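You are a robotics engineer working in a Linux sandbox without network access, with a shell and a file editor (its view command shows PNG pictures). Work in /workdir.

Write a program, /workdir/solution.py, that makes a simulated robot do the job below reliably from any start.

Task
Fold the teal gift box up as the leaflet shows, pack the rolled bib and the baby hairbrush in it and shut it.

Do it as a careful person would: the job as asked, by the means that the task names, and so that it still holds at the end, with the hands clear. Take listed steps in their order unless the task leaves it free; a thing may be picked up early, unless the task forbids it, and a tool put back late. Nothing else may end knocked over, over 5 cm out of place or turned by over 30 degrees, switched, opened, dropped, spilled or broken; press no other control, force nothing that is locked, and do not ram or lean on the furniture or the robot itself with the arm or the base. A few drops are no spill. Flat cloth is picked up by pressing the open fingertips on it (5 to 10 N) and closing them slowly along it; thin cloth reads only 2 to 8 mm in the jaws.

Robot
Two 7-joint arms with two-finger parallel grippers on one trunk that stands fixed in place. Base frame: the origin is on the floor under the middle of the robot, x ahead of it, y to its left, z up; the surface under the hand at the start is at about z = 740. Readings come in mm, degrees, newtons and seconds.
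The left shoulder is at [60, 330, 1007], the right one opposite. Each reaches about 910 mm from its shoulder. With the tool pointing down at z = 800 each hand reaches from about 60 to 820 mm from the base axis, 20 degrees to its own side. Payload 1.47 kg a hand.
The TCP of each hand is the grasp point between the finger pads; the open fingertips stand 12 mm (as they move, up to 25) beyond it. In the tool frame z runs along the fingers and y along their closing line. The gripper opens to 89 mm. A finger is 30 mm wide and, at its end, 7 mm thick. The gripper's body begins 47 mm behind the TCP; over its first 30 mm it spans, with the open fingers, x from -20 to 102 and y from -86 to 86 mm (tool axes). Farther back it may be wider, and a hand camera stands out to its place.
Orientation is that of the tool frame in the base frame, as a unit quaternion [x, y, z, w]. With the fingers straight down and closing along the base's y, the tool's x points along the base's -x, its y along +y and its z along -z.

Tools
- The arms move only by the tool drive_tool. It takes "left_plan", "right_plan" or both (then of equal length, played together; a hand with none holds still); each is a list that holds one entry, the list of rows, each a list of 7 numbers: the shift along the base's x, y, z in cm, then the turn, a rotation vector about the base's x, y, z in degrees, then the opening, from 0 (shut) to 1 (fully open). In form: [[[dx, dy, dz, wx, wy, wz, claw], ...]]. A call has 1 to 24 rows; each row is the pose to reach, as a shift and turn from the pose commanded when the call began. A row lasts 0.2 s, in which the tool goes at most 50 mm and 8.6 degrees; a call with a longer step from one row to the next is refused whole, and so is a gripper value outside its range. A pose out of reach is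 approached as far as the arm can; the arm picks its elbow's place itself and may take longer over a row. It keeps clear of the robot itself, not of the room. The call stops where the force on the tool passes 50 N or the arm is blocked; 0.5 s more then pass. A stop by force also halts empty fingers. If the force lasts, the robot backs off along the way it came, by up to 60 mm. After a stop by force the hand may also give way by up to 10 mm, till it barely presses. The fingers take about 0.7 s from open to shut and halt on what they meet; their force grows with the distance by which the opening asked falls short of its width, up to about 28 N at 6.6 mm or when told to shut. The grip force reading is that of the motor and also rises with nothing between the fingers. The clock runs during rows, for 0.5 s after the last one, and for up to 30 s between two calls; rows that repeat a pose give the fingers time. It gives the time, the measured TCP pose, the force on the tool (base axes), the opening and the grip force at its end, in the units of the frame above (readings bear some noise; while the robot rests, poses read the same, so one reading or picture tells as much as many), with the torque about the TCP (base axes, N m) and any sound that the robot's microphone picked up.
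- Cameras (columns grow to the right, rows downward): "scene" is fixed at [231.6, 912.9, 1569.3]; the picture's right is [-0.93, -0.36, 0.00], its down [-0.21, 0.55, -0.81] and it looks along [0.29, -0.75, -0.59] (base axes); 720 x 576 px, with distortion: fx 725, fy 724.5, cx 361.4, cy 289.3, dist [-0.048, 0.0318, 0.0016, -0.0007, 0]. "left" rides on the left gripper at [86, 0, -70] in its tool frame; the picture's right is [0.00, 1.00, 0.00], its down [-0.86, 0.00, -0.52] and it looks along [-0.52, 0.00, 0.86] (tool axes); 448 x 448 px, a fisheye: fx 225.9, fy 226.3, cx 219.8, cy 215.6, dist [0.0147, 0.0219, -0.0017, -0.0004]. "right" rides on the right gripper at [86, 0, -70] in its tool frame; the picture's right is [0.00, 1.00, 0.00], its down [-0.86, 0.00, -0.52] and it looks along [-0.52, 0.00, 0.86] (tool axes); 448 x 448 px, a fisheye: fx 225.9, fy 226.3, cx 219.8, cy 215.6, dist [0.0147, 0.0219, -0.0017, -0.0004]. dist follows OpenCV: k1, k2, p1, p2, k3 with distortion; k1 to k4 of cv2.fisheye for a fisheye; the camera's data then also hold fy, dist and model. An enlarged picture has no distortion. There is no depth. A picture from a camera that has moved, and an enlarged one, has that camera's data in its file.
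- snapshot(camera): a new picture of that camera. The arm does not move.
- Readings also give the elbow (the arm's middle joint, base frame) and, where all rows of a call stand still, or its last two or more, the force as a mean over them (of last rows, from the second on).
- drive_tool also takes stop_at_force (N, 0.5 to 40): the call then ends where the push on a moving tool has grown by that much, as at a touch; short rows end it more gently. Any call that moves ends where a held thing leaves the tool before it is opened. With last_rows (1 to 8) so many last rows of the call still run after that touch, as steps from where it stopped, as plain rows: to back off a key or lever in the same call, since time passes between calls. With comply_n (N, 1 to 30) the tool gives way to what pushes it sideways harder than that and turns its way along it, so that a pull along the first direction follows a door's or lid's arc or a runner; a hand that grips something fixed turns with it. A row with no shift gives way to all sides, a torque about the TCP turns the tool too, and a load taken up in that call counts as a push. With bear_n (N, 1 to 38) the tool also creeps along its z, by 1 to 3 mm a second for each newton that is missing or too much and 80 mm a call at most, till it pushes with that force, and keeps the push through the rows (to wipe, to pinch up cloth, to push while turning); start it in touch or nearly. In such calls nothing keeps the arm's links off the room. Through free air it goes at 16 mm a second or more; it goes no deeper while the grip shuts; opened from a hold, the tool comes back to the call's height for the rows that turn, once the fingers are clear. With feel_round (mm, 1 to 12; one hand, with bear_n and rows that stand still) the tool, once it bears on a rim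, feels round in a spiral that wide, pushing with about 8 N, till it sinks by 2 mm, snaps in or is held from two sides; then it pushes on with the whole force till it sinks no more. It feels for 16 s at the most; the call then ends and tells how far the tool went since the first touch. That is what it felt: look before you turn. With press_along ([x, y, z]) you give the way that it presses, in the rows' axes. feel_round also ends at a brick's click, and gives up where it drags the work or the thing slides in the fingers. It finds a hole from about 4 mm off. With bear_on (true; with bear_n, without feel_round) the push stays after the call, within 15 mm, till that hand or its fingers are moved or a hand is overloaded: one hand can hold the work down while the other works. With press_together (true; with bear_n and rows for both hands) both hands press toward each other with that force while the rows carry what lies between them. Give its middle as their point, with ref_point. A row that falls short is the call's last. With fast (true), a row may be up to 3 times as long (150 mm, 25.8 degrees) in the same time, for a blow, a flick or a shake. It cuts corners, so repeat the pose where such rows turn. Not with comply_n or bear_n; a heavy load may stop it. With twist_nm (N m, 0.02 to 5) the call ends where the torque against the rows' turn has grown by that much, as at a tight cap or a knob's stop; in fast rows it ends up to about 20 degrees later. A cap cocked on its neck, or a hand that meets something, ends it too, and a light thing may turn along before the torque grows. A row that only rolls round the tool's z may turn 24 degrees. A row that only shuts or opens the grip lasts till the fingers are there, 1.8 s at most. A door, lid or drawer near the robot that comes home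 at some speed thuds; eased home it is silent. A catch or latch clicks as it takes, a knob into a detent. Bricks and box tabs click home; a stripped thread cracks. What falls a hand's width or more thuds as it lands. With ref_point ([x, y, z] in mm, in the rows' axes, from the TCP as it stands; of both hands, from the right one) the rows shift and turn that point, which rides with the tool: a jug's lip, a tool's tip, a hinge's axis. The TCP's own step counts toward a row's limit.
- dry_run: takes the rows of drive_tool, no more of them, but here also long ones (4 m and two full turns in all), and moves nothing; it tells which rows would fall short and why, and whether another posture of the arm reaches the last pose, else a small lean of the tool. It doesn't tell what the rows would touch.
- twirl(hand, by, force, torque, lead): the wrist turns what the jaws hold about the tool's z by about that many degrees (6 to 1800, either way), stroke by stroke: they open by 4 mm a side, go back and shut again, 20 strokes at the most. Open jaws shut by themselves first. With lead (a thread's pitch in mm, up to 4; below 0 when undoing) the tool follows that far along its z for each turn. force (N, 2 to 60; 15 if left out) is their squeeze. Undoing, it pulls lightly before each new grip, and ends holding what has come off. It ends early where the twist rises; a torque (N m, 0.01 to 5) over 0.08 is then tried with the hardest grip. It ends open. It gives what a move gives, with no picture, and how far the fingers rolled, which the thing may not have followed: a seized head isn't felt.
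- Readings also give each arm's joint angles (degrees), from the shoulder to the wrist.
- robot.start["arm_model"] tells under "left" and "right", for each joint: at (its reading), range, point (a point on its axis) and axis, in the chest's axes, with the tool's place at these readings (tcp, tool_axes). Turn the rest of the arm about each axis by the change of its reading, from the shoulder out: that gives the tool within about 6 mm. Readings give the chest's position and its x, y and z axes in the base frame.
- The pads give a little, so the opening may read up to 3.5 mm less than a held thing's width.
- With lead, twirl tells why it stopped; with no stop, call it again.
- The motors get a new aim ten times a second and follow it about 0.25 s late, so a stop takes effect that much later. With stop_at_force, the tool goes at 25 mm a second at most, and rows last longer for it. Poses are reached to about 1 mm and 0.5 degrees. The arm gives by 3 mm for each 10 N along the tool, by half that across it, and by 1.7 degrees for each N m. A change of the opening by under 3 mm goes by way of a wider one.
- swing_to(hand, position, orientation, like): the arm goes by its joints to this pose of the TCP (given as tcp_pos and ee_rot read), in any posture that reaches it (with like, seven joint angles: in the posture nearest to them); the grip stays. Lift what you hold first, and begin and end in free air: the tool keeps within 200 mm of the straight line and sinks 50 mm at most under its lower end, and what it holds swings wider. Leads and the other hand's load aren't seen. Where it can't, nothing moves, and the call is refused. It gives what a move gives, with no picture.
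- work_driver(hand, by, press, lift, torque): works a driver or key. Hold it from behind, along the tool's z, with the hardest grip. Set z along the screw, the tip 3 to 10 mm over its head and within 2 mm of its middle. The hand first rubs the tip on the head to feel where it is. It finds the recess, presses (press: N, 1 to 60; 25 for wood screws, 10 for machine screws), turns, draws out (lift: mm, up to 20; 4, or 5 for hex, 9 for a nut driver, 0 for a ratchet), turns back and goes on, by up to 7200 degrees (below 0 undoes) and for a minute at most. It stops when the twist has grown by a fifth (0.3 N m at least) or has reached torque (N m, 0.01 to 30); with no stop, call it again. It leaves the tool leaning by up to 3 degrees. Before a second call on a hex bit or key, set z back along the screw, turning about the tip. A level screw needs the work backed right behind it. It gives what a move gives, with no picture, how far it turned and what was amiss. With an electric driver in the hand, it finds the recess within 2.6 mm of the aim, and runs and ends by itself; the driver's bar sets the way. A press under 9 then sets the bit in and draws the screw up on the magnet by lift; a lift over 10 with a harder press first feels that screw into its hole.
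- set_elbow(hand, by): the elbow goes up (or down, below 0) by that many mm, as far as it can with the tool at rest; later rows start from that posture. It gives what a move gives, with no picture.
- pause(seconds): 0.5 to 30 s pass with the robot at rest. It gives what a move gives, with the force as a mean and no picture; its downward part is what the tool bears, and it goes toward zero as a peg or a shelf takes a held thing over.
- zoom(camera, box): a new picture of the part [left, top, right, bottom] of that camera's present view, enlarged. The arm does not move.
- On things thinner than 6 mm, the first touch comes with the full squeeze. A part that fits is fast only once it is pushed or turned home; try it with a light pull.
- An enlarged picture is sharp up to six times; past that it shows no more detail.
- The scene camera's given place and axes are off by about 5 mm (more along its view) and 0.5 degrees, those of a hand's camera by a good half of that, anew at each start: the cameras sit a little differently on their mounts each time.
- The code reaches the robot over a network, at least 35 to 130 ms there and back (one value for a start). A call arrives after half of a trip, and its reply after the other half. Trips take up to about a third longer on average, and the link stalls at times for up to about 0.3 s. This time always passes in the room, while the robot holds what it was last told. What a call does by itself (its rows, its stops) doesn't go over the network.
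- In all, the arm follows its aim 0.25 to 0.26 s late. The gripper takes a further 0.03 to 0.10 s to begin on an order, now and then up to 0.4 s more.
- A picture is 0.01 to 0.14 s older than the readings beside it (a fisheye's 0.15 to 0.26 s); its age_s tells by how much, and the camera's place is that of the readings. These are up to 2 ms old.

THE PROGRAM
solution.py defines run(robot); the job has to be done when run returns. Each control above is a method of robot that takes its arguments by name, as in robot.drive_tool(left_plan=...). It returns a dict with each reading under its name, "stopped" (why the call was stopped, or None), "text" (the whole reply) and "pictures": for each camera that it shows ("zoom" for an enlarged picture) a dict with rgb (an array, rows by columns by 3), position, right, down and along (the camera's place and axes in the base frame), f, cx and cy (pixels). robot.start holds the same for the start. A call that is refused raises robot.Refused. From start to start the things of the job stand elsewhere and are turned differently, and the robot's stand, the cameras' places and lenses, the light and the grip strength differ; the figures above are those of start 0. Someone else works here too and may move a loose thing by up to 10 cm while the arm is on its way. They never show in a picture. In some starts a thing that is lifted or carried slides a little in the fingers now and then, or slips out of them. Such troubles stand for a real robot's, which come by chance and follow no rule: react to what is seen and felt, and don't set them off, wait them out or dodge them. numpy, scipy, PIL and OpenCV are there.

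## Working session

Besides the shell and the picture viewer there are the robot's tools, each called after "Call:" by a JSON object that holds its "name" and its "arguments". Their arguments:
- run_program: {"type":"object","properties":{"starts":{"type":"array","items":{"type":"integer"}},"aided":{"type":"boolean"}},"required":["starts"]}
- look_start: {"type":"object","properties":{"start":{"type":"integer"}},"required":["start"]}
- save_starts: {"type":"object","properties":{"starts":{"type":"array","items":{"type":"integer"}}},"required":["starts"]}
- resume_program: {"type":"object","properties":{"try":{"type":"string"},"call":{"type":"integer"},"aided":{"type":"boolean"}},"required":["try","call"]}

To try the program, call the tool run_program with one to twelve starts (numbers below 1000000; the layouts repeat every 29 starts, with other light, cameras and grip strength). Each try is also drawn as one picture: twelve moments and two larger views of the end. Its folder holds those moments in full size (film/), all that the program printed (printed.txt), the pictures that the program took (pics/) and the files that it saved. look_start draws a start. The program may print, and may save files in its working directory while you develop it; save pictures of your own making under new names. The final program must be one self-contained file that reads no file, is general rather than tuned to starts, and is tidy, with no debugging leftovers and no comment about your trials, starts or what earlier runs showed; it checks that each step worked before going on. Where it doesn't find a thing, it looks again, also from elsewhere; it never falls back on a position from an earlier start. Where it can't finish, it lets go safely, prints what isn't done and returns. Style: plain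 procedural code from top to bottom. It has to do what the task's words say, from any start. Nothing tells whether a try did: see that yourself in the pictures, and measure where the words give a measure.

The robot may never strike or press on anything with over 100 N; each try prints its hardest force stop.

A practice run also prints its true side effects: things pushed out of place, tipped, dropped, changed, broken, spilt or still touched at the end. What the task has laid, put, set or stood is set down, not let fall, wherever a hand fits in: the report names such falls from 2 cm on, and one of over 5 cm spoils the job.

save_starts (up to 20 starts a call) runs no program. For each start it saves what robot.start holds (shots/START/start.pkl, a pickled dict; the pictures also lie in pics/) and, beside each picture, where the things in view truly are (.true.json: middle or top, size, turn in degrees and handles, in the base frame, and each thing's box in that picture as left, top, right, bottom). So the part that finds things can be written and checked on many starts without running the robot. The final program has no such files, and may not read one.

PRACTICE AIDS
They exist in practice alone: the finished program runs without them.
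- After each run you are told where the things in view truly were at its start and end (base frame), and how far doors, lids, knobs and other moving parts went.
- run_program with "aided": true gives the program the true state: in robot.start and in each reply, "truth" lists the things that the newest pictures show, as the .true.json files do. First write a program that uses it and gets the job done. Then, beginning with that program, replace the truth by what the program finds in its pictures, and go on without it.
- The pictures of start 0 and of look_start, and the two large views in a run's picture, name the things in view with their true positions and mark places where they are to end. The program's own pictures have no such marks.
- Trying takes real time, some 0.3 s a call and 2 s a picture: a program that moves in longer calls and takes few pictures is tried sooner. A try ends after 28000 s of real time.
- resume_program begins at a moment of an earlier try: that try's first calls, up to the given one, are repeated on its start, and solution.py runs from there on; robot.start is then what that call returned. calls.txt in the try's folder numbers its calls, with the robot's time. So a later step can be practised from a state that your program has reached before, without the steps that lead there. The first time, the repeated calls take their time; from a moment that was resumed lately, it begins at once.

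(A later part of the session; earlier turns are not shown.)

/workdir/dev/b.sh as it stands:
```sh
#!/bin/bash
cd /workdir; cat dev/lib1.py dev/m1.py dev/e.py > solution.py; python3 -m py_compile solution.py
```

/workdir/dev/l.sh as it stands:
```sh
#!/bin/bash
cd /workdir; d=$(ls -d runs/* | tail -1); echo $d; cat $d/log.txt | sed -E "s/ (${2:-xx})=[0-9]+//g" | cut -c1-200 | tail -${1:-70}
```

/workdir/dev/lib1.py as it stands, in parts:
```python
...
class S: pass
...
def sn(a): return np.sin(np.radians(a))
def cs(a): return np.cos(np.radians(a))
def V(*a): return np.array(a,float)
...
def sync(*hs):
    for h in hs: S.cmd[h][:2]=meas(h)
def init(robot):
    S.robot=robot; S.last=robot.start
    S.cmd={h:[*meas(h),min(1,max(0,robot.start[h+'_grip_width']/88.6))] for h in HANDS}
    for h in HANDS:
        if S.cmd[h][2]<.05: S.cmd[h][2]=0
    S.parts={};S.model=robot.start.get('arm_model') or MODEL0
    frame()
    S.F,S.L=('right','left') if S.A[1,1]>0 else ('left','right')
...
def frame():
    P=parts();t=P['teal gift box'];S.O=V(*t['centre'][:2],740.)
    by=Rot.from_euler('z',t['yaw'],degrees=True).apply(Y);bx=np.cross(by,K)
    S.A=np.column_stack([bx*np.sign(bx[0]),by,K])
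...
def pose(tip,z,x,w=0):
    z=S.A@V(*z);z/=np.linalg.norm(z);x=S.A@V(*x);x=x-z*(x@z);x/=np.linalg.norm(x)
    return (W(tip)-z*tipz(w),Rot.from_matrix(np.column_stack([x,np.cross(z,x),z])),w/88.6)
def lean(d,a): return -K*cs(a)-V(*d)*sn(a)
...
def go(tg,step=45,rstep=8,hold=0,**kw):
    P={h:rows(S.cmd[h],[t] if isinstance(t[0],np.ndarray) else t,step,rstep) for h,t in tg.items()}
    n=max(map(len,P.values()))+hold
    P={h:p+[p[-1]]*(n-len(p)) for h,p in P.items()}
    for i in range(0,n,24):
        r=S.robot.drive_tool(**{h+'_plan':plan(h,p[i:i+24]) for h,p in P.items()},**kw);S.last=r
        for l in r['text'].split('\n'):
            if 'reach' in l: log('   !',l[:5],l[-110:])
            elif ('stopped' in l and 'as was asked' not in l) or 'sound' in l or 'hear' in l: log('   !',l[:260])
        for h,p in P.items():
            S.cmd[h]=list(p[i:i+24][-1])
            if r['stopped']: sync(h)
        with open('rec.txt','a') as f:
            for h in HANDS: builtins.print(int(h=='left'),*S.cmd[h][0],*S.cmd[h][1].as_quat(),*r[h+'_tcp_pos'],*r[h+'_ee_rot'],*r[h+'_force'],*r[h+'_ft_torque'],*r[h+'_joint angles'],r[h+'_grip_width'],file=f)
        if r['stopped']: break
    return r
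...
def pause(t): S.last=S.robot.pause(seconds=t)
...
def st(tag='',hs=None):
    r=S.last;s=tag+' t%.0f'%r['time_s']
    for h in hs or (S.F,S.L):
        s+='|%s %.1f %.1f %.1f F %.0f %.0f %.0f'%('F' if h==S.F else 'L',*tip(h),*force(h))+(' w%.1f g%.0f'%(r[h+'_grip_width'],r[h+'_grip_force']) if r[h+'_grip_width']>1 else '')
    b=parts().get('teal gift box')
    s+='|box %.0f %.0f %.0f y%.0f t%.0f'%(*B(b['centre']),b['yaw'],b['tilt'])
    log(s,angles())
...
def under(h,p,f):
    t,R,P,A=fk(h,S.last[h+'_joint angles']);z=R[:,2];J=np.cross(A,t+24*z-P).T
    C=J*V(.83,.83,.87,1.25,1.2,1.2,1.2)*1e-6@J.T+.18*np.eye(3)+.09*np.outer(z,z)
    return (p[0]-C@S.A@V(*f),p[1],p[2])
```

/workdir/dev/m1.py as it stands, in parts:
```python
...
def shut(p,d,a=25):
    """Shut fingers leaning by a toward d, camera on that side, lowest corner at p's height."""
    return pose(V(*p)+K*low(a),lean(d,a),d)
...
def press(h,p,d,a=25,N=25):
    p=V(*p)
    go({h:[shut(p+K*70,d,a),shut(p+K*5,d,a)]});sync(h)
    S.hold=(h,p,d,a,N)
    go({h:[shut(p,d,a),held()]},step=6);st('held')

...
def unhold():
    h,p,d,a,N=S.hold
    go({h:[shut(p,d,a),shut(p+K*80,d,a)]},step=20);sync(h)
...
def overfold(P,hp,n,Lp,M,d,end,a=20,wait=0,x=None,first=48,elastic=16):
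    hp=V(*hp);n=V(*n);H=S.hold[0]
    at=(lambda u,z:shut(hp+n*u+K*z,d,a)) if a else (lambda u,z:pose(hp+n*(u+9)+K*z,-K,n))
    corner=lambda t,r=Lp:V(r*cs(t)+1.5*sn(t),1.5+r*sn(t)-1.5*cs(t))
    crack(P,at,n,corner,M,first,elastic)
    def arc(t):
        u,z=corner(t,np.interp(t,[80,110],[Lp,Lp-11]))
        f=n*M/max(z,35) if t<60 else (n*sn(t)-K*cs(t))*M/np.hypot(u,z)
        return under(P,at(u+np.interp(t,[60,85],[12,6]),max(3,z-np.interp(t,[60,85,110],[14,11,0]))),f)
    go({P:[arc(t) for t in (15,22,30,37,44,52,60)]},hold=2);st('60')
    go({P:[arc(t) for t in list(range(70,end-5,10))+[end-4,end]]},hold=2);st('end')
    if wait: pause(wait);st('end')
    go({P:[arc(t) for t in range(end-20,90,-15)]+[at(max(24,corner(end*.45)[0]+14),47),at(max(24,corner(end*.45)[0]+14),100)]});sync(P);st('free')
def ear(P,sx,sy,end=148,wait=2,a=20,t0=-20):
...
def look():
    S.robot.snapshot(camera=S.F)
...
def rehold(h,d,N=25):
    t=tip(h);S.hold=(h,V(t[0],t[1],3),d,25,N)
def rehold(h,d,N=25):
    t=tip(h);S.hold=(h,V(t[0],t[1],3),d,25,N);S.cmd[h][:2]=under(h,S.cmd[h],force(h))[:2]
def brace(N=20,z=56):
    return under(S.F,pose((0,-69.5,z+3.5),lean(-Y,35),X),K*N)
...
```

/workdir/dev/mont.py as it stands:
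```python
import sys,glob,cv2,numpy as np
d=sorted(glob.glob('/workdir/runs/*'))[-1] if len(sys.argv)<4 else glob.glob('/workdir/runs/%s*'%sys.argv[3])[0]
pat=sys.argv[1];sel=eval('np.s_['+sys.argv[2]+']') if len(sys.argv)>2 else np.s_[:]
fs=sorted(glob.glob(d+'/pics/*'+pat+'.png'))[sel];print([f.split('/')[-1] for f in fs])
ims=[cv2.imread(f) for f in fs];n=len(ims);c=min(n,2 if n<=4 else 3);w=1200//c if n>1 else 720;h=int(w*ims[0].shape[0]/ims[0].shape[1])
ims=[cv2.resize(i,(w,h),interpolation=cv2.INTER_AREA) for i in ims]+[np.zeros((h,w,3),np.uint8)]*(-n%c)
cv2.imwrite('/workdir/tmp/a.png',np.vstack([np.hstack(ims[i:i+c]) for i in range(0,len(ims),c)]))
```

```bash
cd /workdir
python3 - <<'E'
s=open('dev/lib1.py').read()
s=s.replace("""            if r['stopped']: sync(h)
""","""            if r['stopped'] or 'as far as the arm can' in r['text']: sync(h)
""")
open('dev/lib1.py','w').write(s)
s=open('dev/m1.py').read()
i=s.index('def brace(')
s=s[:i]+'''def brace(N=18,z=56):
    return under(S.F,shut((0,-61.5,z),-Y),K*N)
def haul(sx=-1,end=62):
    L=S.L
    def at(b,w,up=0):
        e=Y*cs(b)+K*sn(b);m=-Y*sn(b)+K*cs(b);z=lean(Y,22-.7*b)
        return pose(V(sx*91,76.5,1.5)+e*140+m*20-z*up,z,Y,w)
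    go({L:[at(0,45,80),at(0,45)]});go({L:at(0,0)},hold=4);st('grip')
    go({L:[at(b,0) for b in np.linspace(0,end,12)[1:]]},hold=2);pause(2);st('hauled')
    go({L:at(end,45)},hold=2);go({L:at(end,45,50)});st('free')
def lidpush(phi,deep=0):
    a=np.interp(phi,[30,66],[25,0]);r=np.interp(phi,[0,40],[95,52])
    if phi>=0: n=Y*cs(phi)+K*sn(phi);q=V(0,76.5-r*sn(phi),54.5+r*cs(phi))
    else:
        b=90+phi;n=Y*sn(b)-K*cs(b);q=V(0,76.5,1.5)+(Y*cs(b)+K*sn(b))*np.interp(b,[65,90],[174,53+r])
        if b<65: q=V(0,76.5,1.5)+(Y*cs(b)+K*sn(b))*196+lean(Y,a)*22
    return under(S.L,pose(q+n*(1.5-deep)+(Y*cs(a)-K*sn(a))*15,lean(Y,a),Y),n*200/r*(phi>0))
def tuck(y,z,a=15):
    return pose(V(0,y,z)-(Y*cs(a)+K*sn(a))*15,lean(-Y,a),-Y)
def close():
    F,L=S.F,S.L
    go({L:[shut((0,250,230),Y),shut((0,320,170),Y),shut((0,320,15),Y)]});st('behind')
    for ph in ([-80,-70,-60,-50,-40],[-30,-20,-10,0],[10,20,30,40]):
        go({L:[lidpush(p) for p in ph]},step=20,hold=1);st('push%d'%ph[-1])
    go({F:[brace(0),brace(0,62),tuck(-88,70,25),tuck(-84,45,25),tuck(-79,35,25)]},step=20);st('backed')
    go({L:[lidpush(p) for p in (46,52,58,62,66)]},step=8,hold=1);st('66');look()
    go({F:[tuck(-105,60,20),tuck(-102,76)]},step=20);st('ready')
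    for y,z in ((-90,73),(-82,70),(-74,68),(-64,67)):
        go({F:under(F,tuck(y,z),-Y*3)},step=4,hold=1);st('tuck');look()
    for p in (70,74,78):
        go({L:lidpush(p)},step=2,hold=1);st('in%d'%p);look()
    go({F:tuck(-110,75)});st('Foff')
    go({L:[lidpush(p) for p in (82,86,90)]},step=2,hold=1);st('90')
    go({L:lidpush(90,5)},step=2,hold=2);st('press');pause(5);look()
    go({L:[lidpush(90),lidpush(90,-6),lidpush(90,-60)]},step=8);st('release');pause(5);st('later');look()
'''
s=s.replace("list(range(70,end-5,10))+[end-4,end]","list(range(70,end-5,10))+[end-4,end]").replace("range(end-20,90,-15)","range(end-20,min(90,end-45),-15)")
open('dev/m1.py','w').write(s)
E
cat > dev/e.py <<'E'
def run(robot):
    init(robot);F,L=S.F,S.L
    rehold(L,Y,35);unhold();frame()
    go({L:pose((0,340,110),-K,Y),F:shut((0,-60,110),-Y)})
    press(F,(0,200,3),-Y,22)
    overfold(L,(0,272.5,0),Y,45,200,Y,102,a=0,wait=3)
    overfold(L,(92,215,0),X,45,150,Y,162,wait=3)
    overfold(L,(-92,215,0),-X,45,150,Y,162,wait=3)
    unhold();frame()
    go({F:[brace(0,90),brace(0,59)]});go({F:brace()},step=5);st('braced')
    ear(L,-1,1,164,3,t0=60);ear(L,1,1,164,3,t0=60)
    haul()
    close()
E
dev/b.sh
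```

```text
(no output)
```

Call:
{"name": "resume_program", "arguments": {"try": "042_start0", "call": 128, "aided": true}}

```text
start 0: the program ran to its end; ended at 396 s after 86 calls; force stops 0; side effects: none; picture: runs/047_start0/film.png
truly, at the start (base frame, mm): teal gift box middle [609.0, -131.0, 741.0], turned -7.0 degrees; rolled bib middle [717.0, 280.0, 753.0], turned 29.0 degrees; teal gift box inside top [609.0, -130.0, 743.0], turned -7.0 degrees; baby hairbrush middle [629.0, -412.0, 752.0], turned 24.0 degrees; teal gift box left front ear middle [475.0, -218.0, 741.0], turned to -0.0 degrees (shut 90.0, open 0.0); teal gift box inner wall middle [590.0, -293.0, 741.0], turned to -0.0 degrees (shut 90.0, open 0.0); teal gift box wall top middle [593.0, -264.0, 741.0], turned to -0.0 degrees (shut 90.0, open 0.0); teal gift box front wall middle [597.0, -234.0, 741.0], turned to -0.0 degrees (shut 90.0, open 0.0); teal gift box left lid wing middle [522.0, 85.0, 741.0], turned to 0.0 degrees (shut 90.0, open 0.0); teal gift box left back ear middle [499.0, -15.0, 741.0], turned to 0.0 degrees (shut 90.0, open 0.0); teal gift box left side middle [487.0, -117.0, 741.0], turned to 0.0 degrees (shut 90.0, open 0.0); teal gift box lid middle [633.0, 68.0, 741.0], turned to 0.0 degrees (shut 90.0, open 0.0); thumb nut middle [525.0, -560.0, 748.0], turned 90.0 degrees; teal gift box back wall middle [622.0, -29.0, 741.0], turned to -0.0 degrees (shut 90.0, open 0.0); teal gift box right front ear middle [719.0, -248.0, 741.0], turned to -0.0 degrees (shut 90.0, open 0.0); teal gift box lid flap middle [644.0, 161.0, 741.0], turned to 0.0 degrees (shut 90.0, open 0.0)
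truly, at the end (base frame, mm): teal gift box middle [556.0, -137.0, 741.0], turned -3.0 degrees; rolled bib middle [717.0, 280.0, 753.0], turned 29.0 degrees; baby hairbrush middle [629.0, -412.0, 752.0], turned 24.0 degrees; teal gift box wall top middle [552.0, -211.0, 794.0], turned to 92.6 degrees (shut 90.0, open 0.0); teal gift box front wall middle [552.0, -214.0, 768.0], turned to 89.5 degrees (shut 90.0, open 0.0); teal gift box inner wall middle [552.0, -207.0, 768.0], turned to 86.7 degrees (shut 90.0, open 0.0); teal gift box lid middle [557.0, -131.0, 791.0], turned to 94.2 degrees (shut 90.0, open 0.0); teal gift box left front ear middle [485.0, -207.0, 768.0], turned to 89.6 degrees (shut 90.0, open 0.0); teal gift box right front ear middle [619.0, -215.0, 768.0], turned to 89.6 degrees (shut 90.0, open 0.0); teal gift box back wall middle [561.0, -60.0, 768.0], turned to 88.2 degrees (shut 90.0, open 0.0); teal gift box left back ear middle [493.0, -62.0, 768.0], turned to 93.5 degrees (shut 90.0, open 0.0); teal gift box right back ear middle [628.0, -70.0, 768.0], turned to 93.7 degrees (shut 90.0, open 0.0); teal gift box left lid wing middle [465.0, -128.0, 771.0], turned to 90.7 degrees (shut 90.0, open 0.0); teal gift box left side middle [460.0, -132.0, 768.0], turned to 89.8 degrees (shut 90.0, open 0.0); teal gift box right side middle [653.0, -143.0, 768.0], turned to 89.8 degrees (shut 90.0, open 0.0); thumb nut middle [525.0, -560.0, 748.0], turned 90.0 degrees
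truly, parts that move: teal gift box left front ear turns from 90 (shut) to 0 (open) degrees: -0 at the start, -0 to 90.8 on the way, 89.6 at the end; teal gift box inner wall turns from 90 (shut) to 0 (open) degrees: -0 at the start, -0 to 96.8 on the way, 86.7 at the end; teal gift box wall top turns from 90 (shut) to 0 (open) degrees: -0 at the start, -0 to 92.6 on the way, 92.6 at the end; teal gift box front wall turns from 90 (shut) to 0 (open) degrees: -0 at the start, -0 to 90.5 on the way, 89.5 at the end; teal gift box left lid wing turns from 90 (shut) to 0 (open) degrees: 0 at the start, 0 to 161.4 on the way, 90.7 at the end; teal gift box left back ear turns from 90 (shut) to 0 (open) degrees: 0 at the start, 0 to 165.1 on the way, 93.5 at the end; teal gift box left side turns from 90 (shut) to 0 (open) degrees: 0 at the start, 0 to 89.8 on the way, 89.8 at the end; teal gift box lid turns from 90 (shut) to 0 (open) degrees: 0 at the start, -7 to 94.2 on the way, 94.2 at the end
```

```bash
cd /workdir; dev/l.sh 90 'lbe|rbe|fw|iw|lfe|rfe|ls|rs|wt' | grep -v -E '^(touch|first|rest|60|ear)'
```

```text
runs/047_start0
held t245|F 0.2 199.0 7.9 F 0 -1 25|L -0.4 340.9 110.7 F 0 -0 0|box 0 0 1 y-3 t0
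edge 0.9 t251|F 0.3 199.0 7.8 F 1 -9 25|L -1.2 332.5 0.2 F -1 15 2|box 0 0 2 y-3 t0
end t262|F 0.2 198.9 7.9 F -0 1 24|L -0.4 279.6 33.9 F -0 4 1|box 0 0 1 y-3 t0 lf=106
end t266|F 0.2 198.9 7.9 F 0 1 24|L -0.4 279.3 33.8 F -0 3 1|box 0 0 1 y-3 t0 lf=106
free t267|F 0.2 198.9 7.9 F -1 -1 24|L -1.3 327.3 99.6 F -0 -1 0|box 0 0 2 y-3 t0 lf=59
edge -0.4 t274|F 0.2 199.0 7.9 F -10 -1 24|L 141.9 215.7 5.3 F 14 0 2|box 0 0 2 y-3 t0 lf=59
end t286|F 0.1 198.9 8.0 F -0 1 25|L 64.9 214.9 15.9 F 2 0 2|box 0 0 2 y-3 t0 lf=59 rlw=165
end t290|F 0.1 198.9 8.0 F -1 1 25|L 64.1 215.1 14.4 F 2 -1 2|box 0 0 2 y-3 t0 lf=59 rlw=168
free t292|F 0.1 198.9 8.0 F -0 1 26|L 120.7 215.0 104.9 F -0 -0 1|box 0 0 2 y-3 t0 lf=59 rlw=96
edge -0.1 t299|F -0.0 198.9 8.0 F 9 2 25|L -143.8 215.6 4.2 F -14 -2 -1|box 0 0 2 y-3 t0 lf=59 rlw=96
end t310|F 0.1 198.7 8.1 F 1 1 25|L -65.5 214.6 17.9 F -0 -1 4|box 0 0 2 y-3 t0 llw=161 lf=59 rlw=96
end t314|F 0.1 198.7 8.1 F 1 1 25|L -65.5 214.6 17.8 F -1 -1 3|box 0 0 2 y-3 t0 llw=161 lf=59 rlw=96
free t316|F 0.3 198.7 8.0 F 1 -0 25|L -121.6 214.6 103.5 F -0 1 1|box 0 0 2 y-3 t0 llw=93 lf=59 rlw=96
braced t321|F 0.0 -61.3 62.0 F -1 0 18|L -121.0 214.5 103.6 F 0 1 -0|box 0 0 2 y-3 t0 llw=93 lf=59 rlw=96
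free t332|L -68.8 107.2 85.7 F 0 -0 -0|box 0 0 2 y-3 t0 llw=93 lf=59 rlw=96
free t342|L 67.7 107.5 86.2 F 0 -0 1|box 0 0 2 y-3 t0 llw=93 lf=59 rlw=96
grip t346|F 0.0 -61.3 61.7 F -0 -1 17|L -91.1 215.9 21.6 F 1 -0 0 w3.0 g25|box 0 -1 2 y-3 t0 llw=90 lf=59 rlw=96
hauled t351|F 1.2 -62.8 61.8 F 2 -3 16|L -91.9 129.2 132.9 F -3 5 0 w3.0 g24|box 0 -3 3 y-3 t1 bw=62 llw=90 lid=-7 lf=59 rlw=96
free t353|F 1.2 -62.2 61.8 F 2 -1 17|L -91.3 106.6 181.5 F 0 -0 0 w44.6 g0|box 0 -3 1 y-3 t0 bw=17 llw=91 lid=-2 lf=59 rlw=96
behind t356|F 1.1 -62.3 61.6 F 1 -1 18|L -0.3 319.0 21.4 F -1 0 -0|box 0 -3 1 y-3 t0 bw=17 llw=91 lid=-2 lf=59 rlw=96
push-40 t360|F 1.0 -62.3 61.6 F 1 -1 18|L -1.1 207.3 125.1 F -0 1 0|box 0 -3 2 y-3 t0 bw=17 llw=91 lid=4 lf=59 rlw=96
push0 t362|F 1.0 -62.2 61.6 F 1 -1 17|L 0.3 91.2 143.5 F -1 0 0|box 0 -2 1 y-3 t0 bw=84 llw=91 lid=8 lf=59 rlw=96
push40 t364|F 0.9 -62.3 61.6 F 2 -1 17|L -1.4 56.6 90.4 F -0 1 2|box 0 -2 1 y-3 t0 bw=91 llw=91 lid=39 lf=59 rlw=96
backed t366|F -0.0 -94.4 27.9 F 1 -2 1|L -1.5 56.9 90.2 F -0 3 3|box 0 -2 1 y-3 t0 bw=91 llw=91 lid=38 lf=59 rlw=96
66 t368|F -0.9 -93.3 28.3 F -0 -2 0|L -1.3 44.1 74.3 F -0 1 2|box 0 -1 1 y-3 t0 bw=91 llw=91 lid=67 lf=59 rlw=96
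ready t369|F -0.2 -116.5 70.9 F -0 0 -0|L -1.3 43.7 74.7 F 0 1 2|box 0 -3 1 y-3 t0 bw=91 llw=91 lid=67 lf=59 rlw=96
tuck t370|F -0.3 -102.0 69.0 F 0 -2 1|L -1.3 44.4 75.8 F -1 1 4|box 0 -3 1 y-3 t0 bw=90 llw=91 lid=65 lf=67 rlw=96
tuck t372|F 0.2 -95.2 65.7 F 1 -1 0|L -1.2 44.7 76.6 F -2 2 5|box 0 -3 1 y-3 t0 bw=90 llw=91 lid=64 lf=78 rlw=96
tuck t373|F 0.3 -86.8 63.7 F 1 -3 -1|L -1.0 45.0 77.5 F -3 3 7|box 1 -3 1 y-3 t0 bw=91 llw=91 lid=63 lf=90 rlw=96
tuck t375|F 0.1 -76.9 61.9 F 1 -3 0|L -0.6 45.2 78.0 F -2 4 8|box 1 -3 1 y-3 t0 bw=91 llw=91 lid=62 lf=104 rlw=96
in70 t376|F -0.3 -77.1 61.4 F 0 -3 -1|L 0.7 43.6 77.2 F -3 5 10|box 2 -4 1 y-3 t0 bw=91 llw=91 lid=63 lf=107 rlw=96
in74 t377|F -0.1 -76.7 62.1 F -0 -2 -0|L 1.0 41.6 72.3 F 1 2 7|box 2 -4 1 y-3 t0 bw=90 llw=91 lid=70 lf=112 rlw=96
in78 t378|F -0.1 -77.2 61.7 F 1 -2 0|L 1.0 40.6 70.3 F -1 2 8|box 2 -4 1 y-3 t0 bw=91 llw=91 lid=72 lf=113 rlw=96
Foff t379|F -0.4 -124.1 70.4 F 0 1 -0|L 0.2 40.6 66.8 F 2 1 3|box 2 -4 1 y-3 t0 bw=90 llw=91 lid=77 lf=97 rlw=96
90 t381|F -0.9 -123.3 70.2 F 0 1 0|L -0.7 39.6 55.5 F -1 2 5|box 1 -5 1 y-3 t0 bw=88 llw=91 lid=92 lf=88 rlw=96
press t383|F -0.9 -123.3 70.3 F -0 -0 0|L -0.6 38.6 55.0 F -3 1 10|box 1 -5 1 y-3 t0 bw=89 llw=91 lid=92 lf=88 rlw=96
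release t391|F -0.8 -123.4 70.1 F 1 0 -0|L -1.5 40.2 113.1 F -0 0 -0|box 0 -4 1 y-3 t0 bw=88 llw=91 lid=94 lf=86 rlw=96
later t396|F -0.9 -123.4 70.1 F 0 -0 1|L -1.5 40.1 113.3 F 0 -0 -0|box 0 -4 1 y-3 t0 bw=88 llw=91 lid=94 lf=86 rlw=96
```

View /workdir/runs/047_start0/film.png

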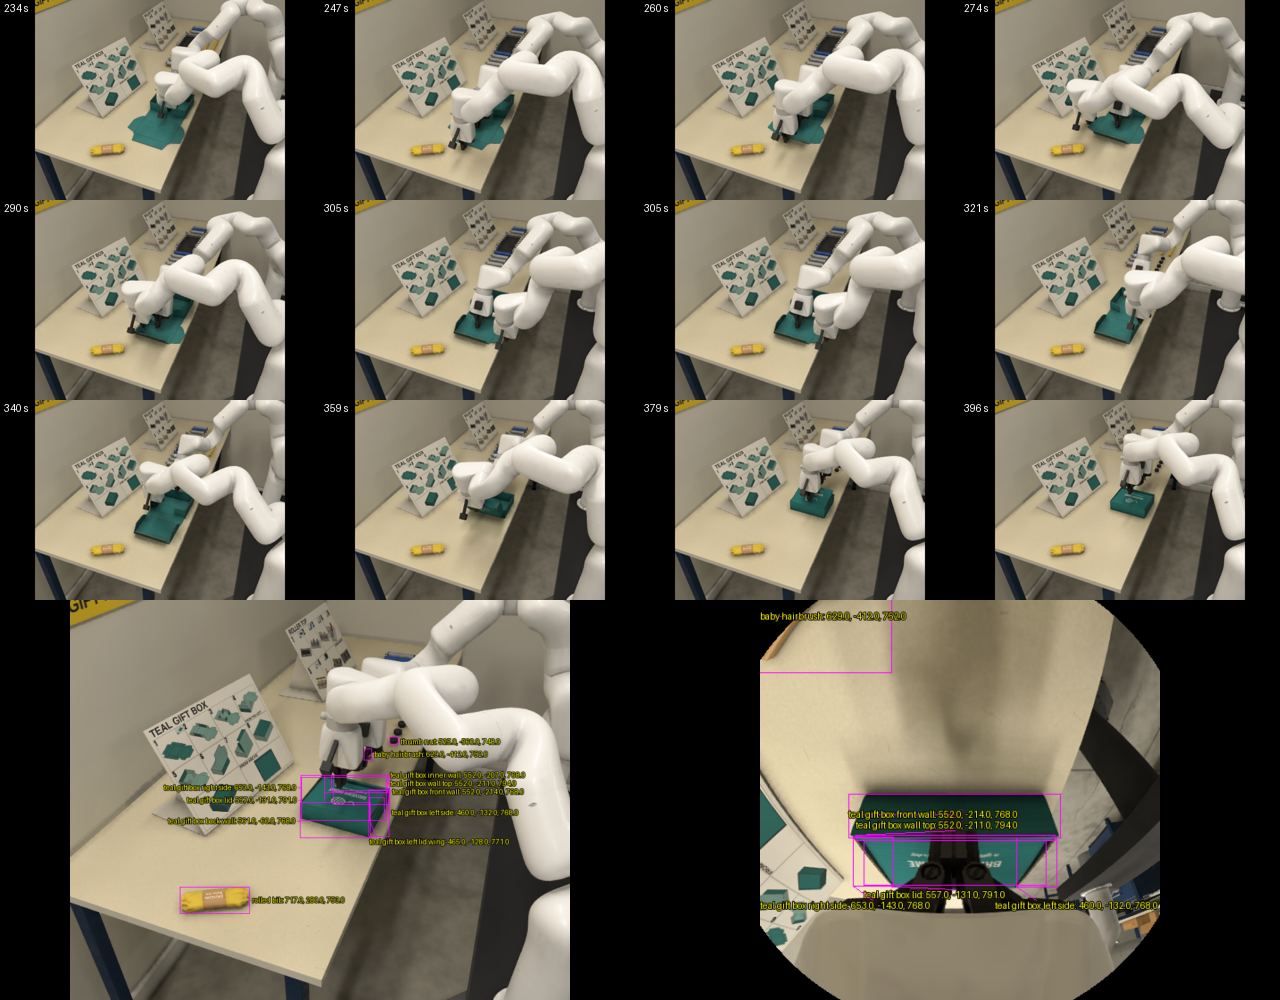

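```bash
cd /workdir
cp dev/m1.py dev/m1_047.py; python3 dev/mont.py _right -10:; sed -n '/^def run/,$p' runs/032_start0/solution.py; cat dev/kin.py | head -60
```

```text
['236_right.png', '239_right.png', '241_right.png', '243_right.png', '245_right.png', '247_right.png', '249_right.png', '251_right.png', '257_right.png', '260_right.png']
def run(robot):
    init(robot);F,L=S.F,S.L
    go({L:off(S.cmd[L],(0,100,0),0),F:off(S.cmd[F],(0,-50,0),0)})
    swing(L,shut((0,285,120),Y,20),[30,45,8,90,25,35,105])
    swing(F,shut((0,-165,120),-Y,20),[10,35,8,110,30,35,75])
    sync(F,L)
    drag(V(592,-130,740))
    go({F:shut((-100,-60,90),-Y,20)})
    press(L,(0,6,3),Y)
    overfold(F,(-96.5,-6,0),-X,53,170,-Y,148,wait=7)
    go({F:[shut((-96,-80,90),-Y,20),shut((96,-80,90),-Y,20)]})
    slide((-47,0,0))
    overfold(F,(96.5,-6,0),X,53,170,-Y,148,wait=7)
    snap()
    ear(F,1,-1);ear(F,-1,-1)
    go({F:shut((0,-100,90),-Y)})
    unhold();go({L:shut((0,100,90),Y)});frame()
    press(F,(0,-6,3),-Y)
    ear(L,1,1);ear(L,-1,1)
    go({L:shut((0,100,90),Y)})
    unhold();go({F:shut((0,-170,90),-Y)});frame();snap()
    press(L,(0,35,3),Y)
    front()
import numpy as np,pickle
from scipy.spatial.transform import Rotation as Rot
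def fk(m,q):
    R=np.eye(3);t=np.zeros(3);pts=[];axs=[]
    for a,p,d in zip(np.array(m['axis']),np.array(m['point']),np.radians(np.array(q)-m['at'])):
        pts.append(R@p+t);axs.append(R@a)
        Q=Rot.from_rotvec(a/np.linalg.norm(a)*d).as_matrix()
        t=t+R@(p-Q@p);R=R@Q
    return R@m['tcp']+t+[0,0,1007],R@np.array(m['tool_axes']).T,np.array(pts)+[0,0,1007],np.array(axs)
def ik(m,p,R,q0,rest=None,it=200):
    q=np.array(q0,float);lo,hi=np.array(m['range']).T
    for i in range(it):
        t,M,P,A=fk(m,q)
        e=np.r_[p-t,200*Rot.from_matrix(R.as_matrix()@M.T).as_rotvec()]
        J=np.vstack([np.cross(A,t-P).T,200*A.T])
        Ji=J.T@np.linalg.inv(J@J.T+100*np.eye(6))
        d=Ji@e
        if i<it-30: d+=(np.eye(7)-Ji@J)@np.radians(np.array([0,0,-q[2],0,-.3*q[4],0,0]))*.1
        d*=min(1,.3/(abs(d).max()+1e-9))
        q=np.clip(q+np.degrees(d),lo,hi)
    t,M,P,A=fk(m,q)
    return q,np.linalg.norm(e),np.linalg.norm(P[4]-P[0])
```

```bash
cd /workdir; cat dev/lay.py; python3 - <<'E'
import json,glob,pickle
for s in range(29):
    T={}
    for f in glob.glob(f'shots/{s}/**/*.true.json',recursive=True):
        for t in json.load(open(f))['things']: T[t['name']]=t
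    d=pickle.load(open(f'shots/{s}/start.pkl','rb'))
    f=lambda n:'%4.0f %4.0f %4.0f'%(*T[n]['centre'][:2],T[n]['yaw']) if n in T else '      -       '
    print('%2d'%s,f('teal gift box'),'|',f('rolled bib'),'|',f('baby hairbrush'),'|',f('leaflet'),'|L',*map(int,d['left_tcp_pos']),'R',*map(int,d['right_tcp_pos']),'|cam',*map(int,d['pictures']['scene']['position']),'|',*map(int,d['chest position']))
print(T['baby hairbrush'],T['rolled bib'],T.get('leaflet'))
print(d.keys())
E
```

```text
import json,glob,numpy as np,pickle
def layout(s):
    T={}
    for f in glob.glob(f'/workdir/shots/{s}/pics/*.true.json'):
        for t in json.load(open(f))['things']: T.setdefault(t['name'],t)
    b=T['teal gift box'];c=np.array(b['centre'][:2])
    lid=None
    for n,sg in (('lid',1),('lid flap',1),('back wall',1),('front wall',-1),('inner wall',-1)):
        if 'teal gift box '+n in T: lid=sg*(np.array(T['teal gift box '+n]['centre'][:2])-c);break
    a=np.radians(b['yaw']);by=np.array([-np.sin(a),np.cos(a)])
    if lid is not None and by@lid<0: by=-by
    bx=np.array([by[1],-by[0]])
    if bx[0]<0: bx=-bx
    return c,bx,by,T
if __name__=='__main__':
  for s in range(29):
    c,bx,by,T=layout(s);m=np.sign(by[1])
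    F=np.array([60,-330*m]);L=np.array([60,330*m])
    P=lambda x,y:c+bx*x+by*y
    d=lambda p,S:np.linalg.norm(p-S)
    loc=lambda n:(np.array(T[n]['centre'][:2])-c)@np.array([bx,by]).T if n in T else (0,0)
    print('%2d c %4.0f %4.0f yaw %4.0f m%+d | farside F %3.0f L %3.0f | base F %3.0f L %3.0f | lid F %3.0f L %3.0f | farwing L %3.0f flap %3.0f| bib %4.0f %4.0f brush %4.0f %4.0f'%(s,*c,np.degrees(np.arctan2(bx[1]*m,bx[0])),m,d(P(150,0),F),d(P(150,0),L),d(c,F),d(c,L),d(P(0,200),F),d(P(0,200),L),d(P(137,215),L),d(P(0,318),L),*loc('rolled bib'),*loc('baby hairbrush')))
 0  609 -131   -7 |  717  280   29 |  629 -412   24 |       -        |L 455 79 1037 R 472 -317 995 |cam 231 912 1569 | 0 0 1007
 1  597  -26   25 |  760  328   -4 |  623 -350 -131 |       -        |L 445 673 981 R 435 -156 1051 |cam 214 593 1735 | 0 0 1006
 2  585 -206    8 |  553  214  -14 |  472 -466   35 |       -        |L 462 6 1027 R 458 -447 980 |cam 351 1314 1729 | 0 0 1007
 3  564   55  178 |  492  309   27 |  577 -348    0 |       -        |L 428 175 1047 R 443 -134 991 |cam 274 -701 1407 | 0 0 1006
 4  600  -15  -15 |  565  309 -150 |  537 -326   98 |       -        |L 442 134 1057 R 457 -264 1001 |cam 234 710 1351 | 0 0 1007
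 5  625  -52   22 |  850  233   38 |  832 -454   -1 |       -        |L 379 571 1064 R 322 -632 974 |cam 94 -479 1797 | 0 0 1007
 6  615  -50   25 |  620  327   -6 |  542 -436  175 |       -        |L 481 110 1045 R 406 -221 1057 |cam 392 632 1489 | 0 0 1006
 7  470  -46  -22 |  552  326  173 |  686 -206 -120 |       -        |L 479 236 978 R 420 -192 1028 |cam -55 -743 2231 | 0 0 1006
 8  615    3   30 |  571  394  -66 |  564 -323  150 |       -        |L 419 196 1045 R 423 -186 1081 |cam 333 799 1363 | 0 0 1007
 9  488   12  -31 |  486  377   50 |  561 -344   84 |       -        |L 422 188 1063 R 440 -140 1030 |cam 330 627 1579 | 0 0 1007
10  603 -116    7 |  618  305  -53 |  623 -414  166 |       -        |L 502 93 1040 R 309 -643 1081 |cam 216 -709 1706 | 0 0 1007
11  617  -91   18 |  868  241  -46 |  692 -413  -55 |       -        |L 478 632 983 R 549 -354 1045 |cam 487 720 1707 | 0 0 1007
12  503  -10   37 |  467  364    4 |  622 -309 -151 |       -        |L 415 204 1066 R 409 -215 1040 |cam 84 963 1648 | 0 0 1007
13  569  -77  -17 |  581  314  176 |  574 -344  -14 |       -        |L 446 123 1025 R 425 -181 1014 |cam 438 1084 1535 | 0 0 1007
14  543 -193    4 |  587  212  160 |  697 -507  -55 |       -        |L 457 71 1043 R 493 -369 986 |cam 503 -870 1506 | 0 0 1007
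15  554   -5  172 |  500  287   72 |  588 -407  108 |       -        |L 594 237 989 R 337 -618 1040 |cam 216 -632 1705 | 0 0 1007
16  584 -109   17 |  791  212  178 |  691 -426   -1 |       -        |L 490 614 1024 R 455 -356 1024 |cam 57 -916 1655 | 0 0 1006
17  610 -130    7 |  550  252  127 |  623 -511   94 |       -        |L 522 94 1023 R 286 -660 1006 |cam 371 626 1541 | 0 0 1007
18  621  -75    5 |  475  382  -32 |  640 -387   22 |       -        |L 448 114 1018 R 467 -201 989 |cam 165 710 1444 | 0 0 1007
19  567  -27  -10 |  596  435   48 |  515 -302  -86 |       -        |L 433 163 1068 R 434 -159 1065 |cam 434 -590 1565 | 0 0 1007
20  616  114  166 |  632  421  106 |  633 -307 -141 |       -        |L 432 250 1017 R 378 -99 1062 |cam 425 1077 1641 | 0 0 1006
21  578  -95  -16 |  568  337   65 |  659 -346   29 |       -        |L 450 105 991 R 324 -631 1013 |cam 333 744 1435 | 0 0 1007
22  546  -85   -9 |  408  313  126 |  675 -408   -1 |       -        |L 382 82 1072 R 394 -241 1075 |cam 375 727 1493 | 0 0 1007
23  489  -84   35 |  538  310 -129 |  694 -291   69 |       -        |L 441 139 1021 R 332 -624 1023 |cam 275 190 1818 | 0 0 1007
24  585   66  175 |  810  319 -159 |  634 -402 -105 |       -        |L 341 614 1060 R 431 -168 1047 |cam 213 561 1780 | 0 0 1006
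25  514   16  -12 |  665  386  -18 |  700 -317  134 |       -        |L 342 613 1013 R 450 -667 1030 |cam 263 833 2083 | 0 0 1007
26  546 -109    2 |  676  259   44 |  655 -347 -165 |       -        |L 477 632 984 R 474 -244 1014 |cam 362 -857 1832 | 0 0 1007
27  597   54  -27 |  492  385  168 |  696 -206  130 |       -        |L 582 261 980 R 624 -207 975 |cam 242 -38 1746 | 0 0 1007
28  534  -51    2 |  462  383   95 |  686 -357  -22 |       -        |L 419 196 1052 R 402 -228 1082 |cam 174 -461 1703 | 0 0 1007
{'name': 'baby hairbrush', 'centre': [686.0, -357.0, 752.0], 'size': [136.0, 42.0, 25.0], 'yaw': -22.0, 'tilt': 0, 'foot_top_z': [740.0, 765.0], 'box': [18, 234, 35, 269]} {'name': 'rolled bib', 'centre': [462.0, 383.0, 753.0], 'size': [131.0, 47.0, 25.0], 'yaw': 95.0, 'tilt': 0, 'foot_top_z': [740.0, 765.0], 'box': [281, 151, 359, 187]} None
dict_keys(['stopped', 'text', 'time_s', 'left_tcp_pos', 'left_ee_rot', 'left_force', 'left_ft_torque', 'left_grip_width', 'left_grip_force', 'left_joint angles', 'left_elbow', 'right_tcp_pos', 'right_ee_rot', 'right_force', 'right_ft_torque', 'right_grip_width', 'right_grip_force', 'right_joint angles', 'right_elbow', 'chest position', 'chest axes', 'pictures', 'arm_model'])
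```

```bash
cd /workdir; cat dev/rect.py; python3 -c "
from PIL import Image
for f in ('m0','m12','m24'): print(Image.open('tmp/'+f+'.png').size)"
```

```text
import sys,json,pickle,glob
exec(open('/workdir/dev/lib0.py').read())
def loadpic(f):
    c=json.load(open(f.replace('.png','.json')));c['rgb']=cv2.imread(f);return c
def rectify(c,O,U,V,ur,vr,s,grid=10,gain=1):
    u=np.arange(ur[0],ur[1],1/s);v=np.arange(vr[1],vr[0],-1/s)
    uu,vv=np.meshgrid(u,v)
    P=np.array(O)+uu.reshape(-1,1)*np.array(U)+vv.reshape(-1,1)*np.array(V)
    q=proj(c,P).astype(np.float32).reshape(*uu.shape,2)
    im=cv2.remap(c['rgb'],q[...,0],q[...,1],cv2.INTER_LINEAR)
    if gain!=1: im=(255*(im/255.)**gain).astype(np.uint8)
    if grid:
        ov=im.copy()
        for a in range(int(np.ceil(ur[0]/grid))*grid,int(ur[1]),grid):
            x=int((a-ur[0])*s);cv2.line(ov,(x,0),(x,im.shape[0]),(0,0,255) if a%(5*grid)==0 else (255,255,0),1)
        for a in range(int(np.ceil(vr[0]/grid))*grid,int(vr[1]),grid):
            y=int((vr[1]-a)*s);cv2.line(ov,(0,y),(im.shape[1],y),(0,0,255) if a%(5*grid)==0 else (255,255,0),1)
        im=cv2.addWeighted(im,.7,ov,.3,0)
        for a in range(int(np.ceil(ur[0]/grid/5))*grid*5,int(ur[1]),grid*5):cv2.putText(im,str(a),(int((a-ur[0])*s),12),0,.45,(0,0,255),1)
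        for a in range(int(np.ceil(vr[0]/grid/5))*grid*5,int(vr[1]),grid*5):cv2.putText(im,str(a),(0,int((vr[1]-a)*s)),0,.45,(0,0,255),1)
    return im
(1920, 1152)
(1920, 1152)
(1920, 1152)
```

View /workdir/tmp/m0.png

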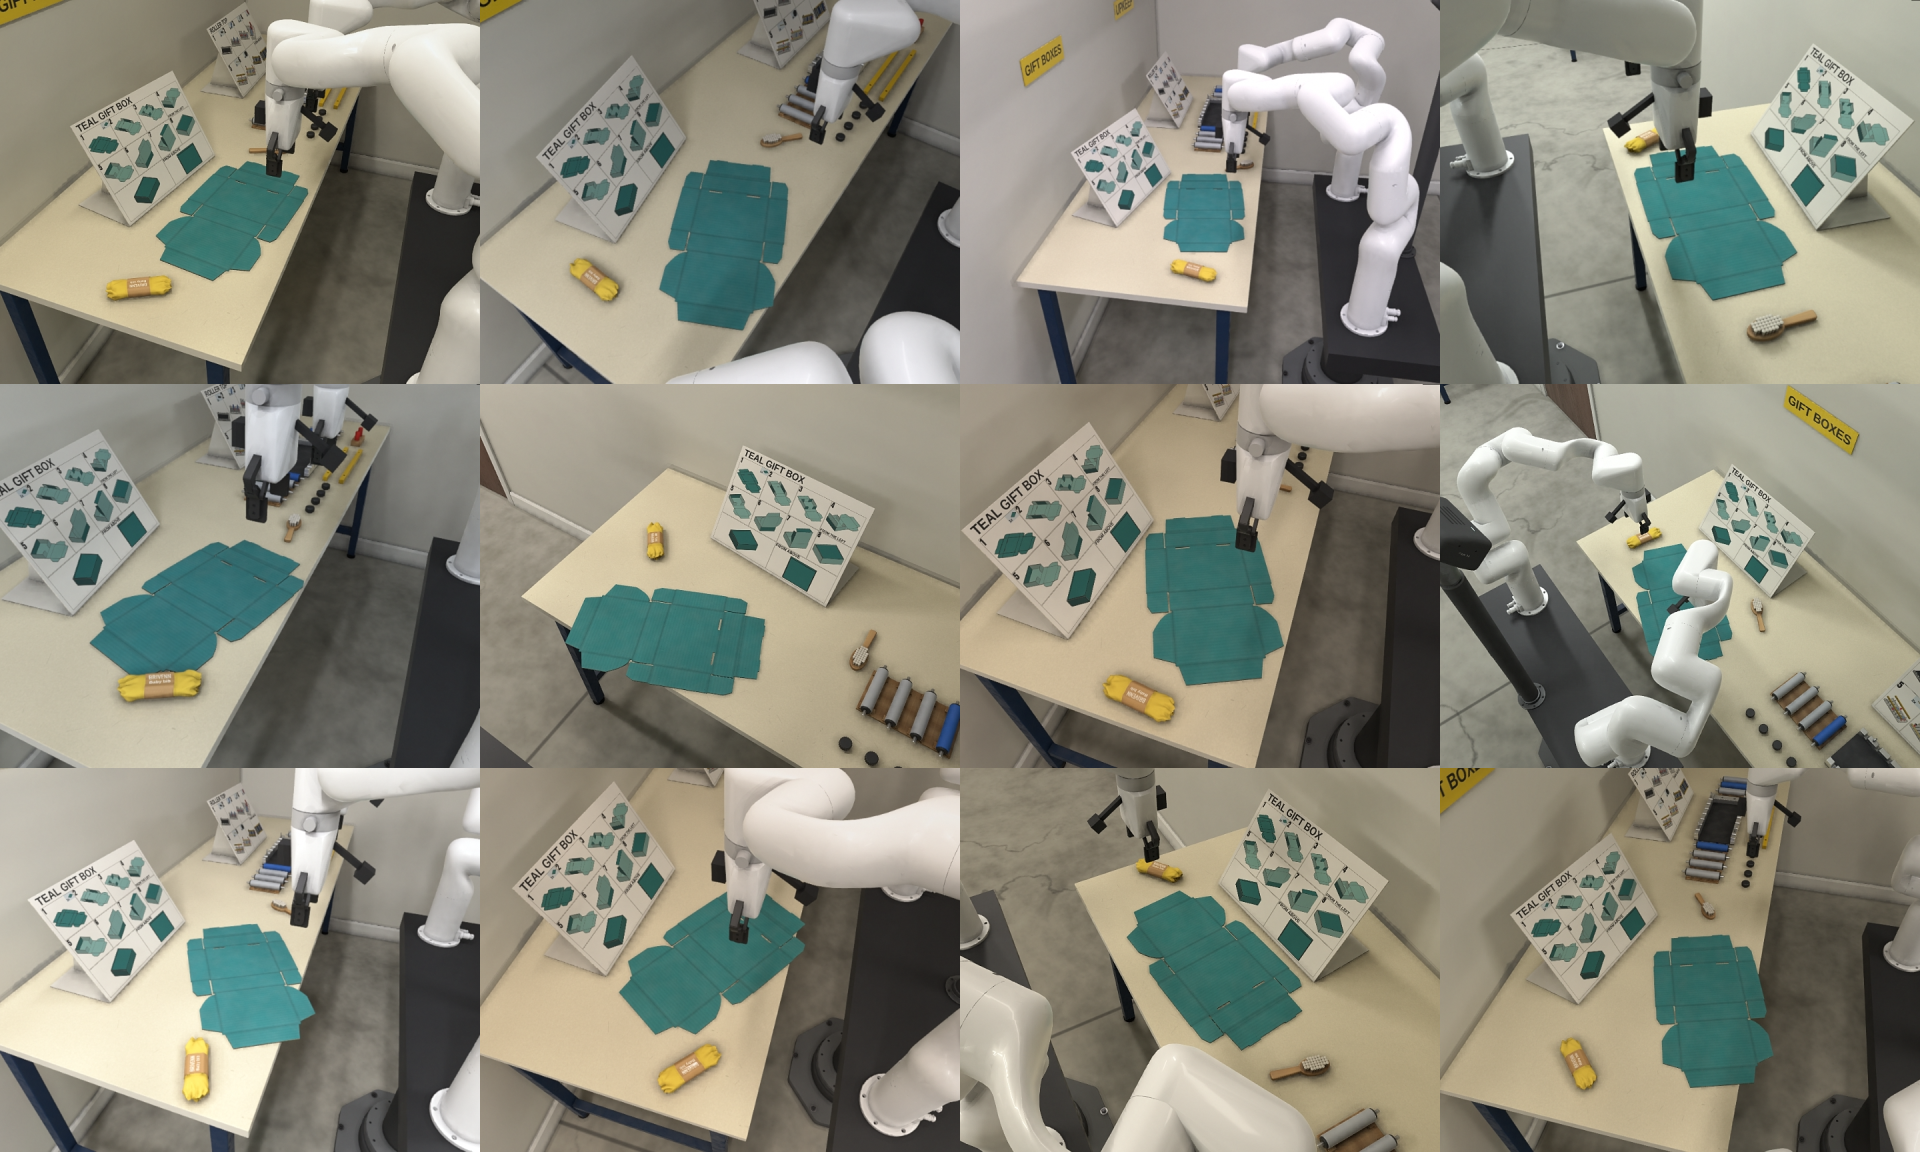

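```bash
cd /workdir; python3 - <<'E'
import pickle
for s in range(0,29,2):
    d=pickle.load(open(f'shots/{s}/start.pkl','rb'))
    print(s,[int(v) for v in d['left_joint angles']],[int(v) for v in d['right_joint angles']],d['left_ee_rot'],d['right_ee_rot'])
c=d['pictures']['left'];print({k:v for k,v in c.items() if k!='rgb'})
E
grep -h -o "row [0-9]*: [a-z ]*" runs/*/log.txt | sort | uniq -c | sort -rn | head; grep -h '!' runs/*/log.txt | cut -c1-150 | sed -E 's/[0-9]+(\.[0-9]+)?/N/g' | sort | uniq -c | sort -rn | head -20
```

```text
0 [28, -2, 3, 107, 0, 74, -147] [75, -30, -62, 123, -27, 73, -155] [0.0, 1.0, 0.0, 0.0] [0.0, 1.0, 0.0, 0.0]
2 [28, 7, 10, 98, -1, 74, -140] [-72, -17, 51, 125, 15, 66, 150] [0.0, 1.0, 0.0, 0.0] [-0.001, 1.0, 0.0, 0.0]
4 [55, -10, -25, 112, -4, 77, -148] [88, -40, -62, 123, -35, 79, -140] [0.0, 1.0, 0.0, 0.0] [0.0, 1.0, 0.0, 0.0]
6 [24, 0, 3, 105, 0, 75, -152] [77, -35, -45, 123, -24, 84, -138] [0.0, 1.0, 0.0, 0.0] [0.0, 1.0, 0.0, 0.0]
8 [38, -19, -15, 122, -5, 76, -154] [82, -28, -47, 114, -20, 85, -139] [0.0, 1.0, 0.0, 0.0] [0.0, 1.0, 0.0, 0.0]
10 [6, 4, 23, 99, -1, 76, -150] [-48, -15, -2, 113, 0, 81, 129] [0.0, 1.0, 0.0, 0.0] [0.0, 1.0, 0.0, 0.0]
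12 [37, -20, -15, 120, -5, 79, -155] [78, -35, -46, 124, -25, 81, -138] [0.0, 1.0, 0.0, 0.0] [0.0, 1.0, 0.0, 0.001]
14 [29, -1, 3, 105, 0, 75, -146] [79, -33, -71, 119, -32, 74, -158] [0.0, 1.0, 0.0, 0.0] [0.0, 1.0, 0.0, 0.0]
16 [-5, 8, -29, 98, 4, 74, 143] [-58, -24, 46, 123, 17, 74, 160] [0.0, 1.0, 0.0, 0.0] [0.0, 1.0, 0.0, 0.0]
18 [31, -6, -2, 115, 0, 70, -150] [103, -39, -69, 120, -37, 78, -131] [-0.001, 1.0, 0.0, 0.0] [0.0, 1.0, 0.0, 0.0]
20 [74, -32, -50, 126, -25, 77, -145] [49, -17, -11, 118, -3, 78, -141] [0.0, 1.0, 0.0, 0.0] [0.0, 1.0, 0.0, 0.0]
22 [42, -14, -4, 114, -1, 79, -141] [76, -39, -42, 122, -25, 89, -138] [0.0, 1.0, 0.0, 0.0] [-0.001, 1.0, 0.0, 0.0]
24 [-54, -15, 7, 117, 2, 78, 132] [84, -25, -50, 118, -19, 79, -139] [0.0, 1.0, 0.0, 0.0] [0.0, 1.0, 0.0, 0.001]
26 [-6, 9, -31, 104, 5, 67, 140] [70, -17, -52, 119, -14, 72, -156] [0.0, 1.0, 0.0, 0.0] [0.0, 1.0, 0.0, 0.0]
28 [38, -19, -15, 121, -5, 77, -154] [78, -37, -43, 119, -24, 89, -138] [0.0, 1.0, 0.0, 0.0] [0.0, 1.0, 0.0, 0.0]
{'position': array([ 333.3,  195.2, 1122.6]), 'right': array([-5.e-04,  1.e+00, -2.e-04]), 'down': array([8.559e-01, 6.000e-04, 5.171e-01]), 'along': array([ 0.5171,  0.    , -0.8559]), 'f': 225.9, 'cx': 219.8, 'cy': 215.6, 'fy': 226.3, 'dist': array([ 0.0147,  0.0219, -0.0017, -0.0004]), 'model': 'fisheye', 'age_s': 0.213}
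      3 row 2: the arm would meet the other arm
      2 row 1: the arm would meet the robot
      1 row 5: the arm is stretched
      1 row 4: the arm would meet the other arm
      1 row 2: the arm would meet the robot
      1 row 1: the arm would meet the other arm
      1 row 14: the arm would meet the other arm
      1 row 13: the arm would meet the other arm
      1 row 12: the arm is stretched
      1 row 11: the arm is stretched
      7    ! stopped in row N (right hand): the held thing left the tool; the commanded pose is now the measured one
      3    ! stopped in row N (right hand): the force on the tool passed its limit at N N (the readings are from after the stop); the commanded pose is now t
      2    ! right d as far as the arm can: row N (row N: the arm is stretched; short by N mm and N degrees)
      1    ! stopped in row N (left hand): the force on the tool passed its limit at N N (the readings are from after the stop); the commanded pose is now th
      1    ! stopped in row N (left hand): the force on the tool passed its limit at N N (the readings are from after the stop); the commanded pose is now t
      1    ! left  ched as far as the arm can: row N (row N: the arm would meet the other arm; short by N mm and N degrees)
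      1    ! left  ached as far as the arm can: row N (row N: the arm would meet the other arm; short by N mm and N degrees)
      1    ! heard: click, click
```

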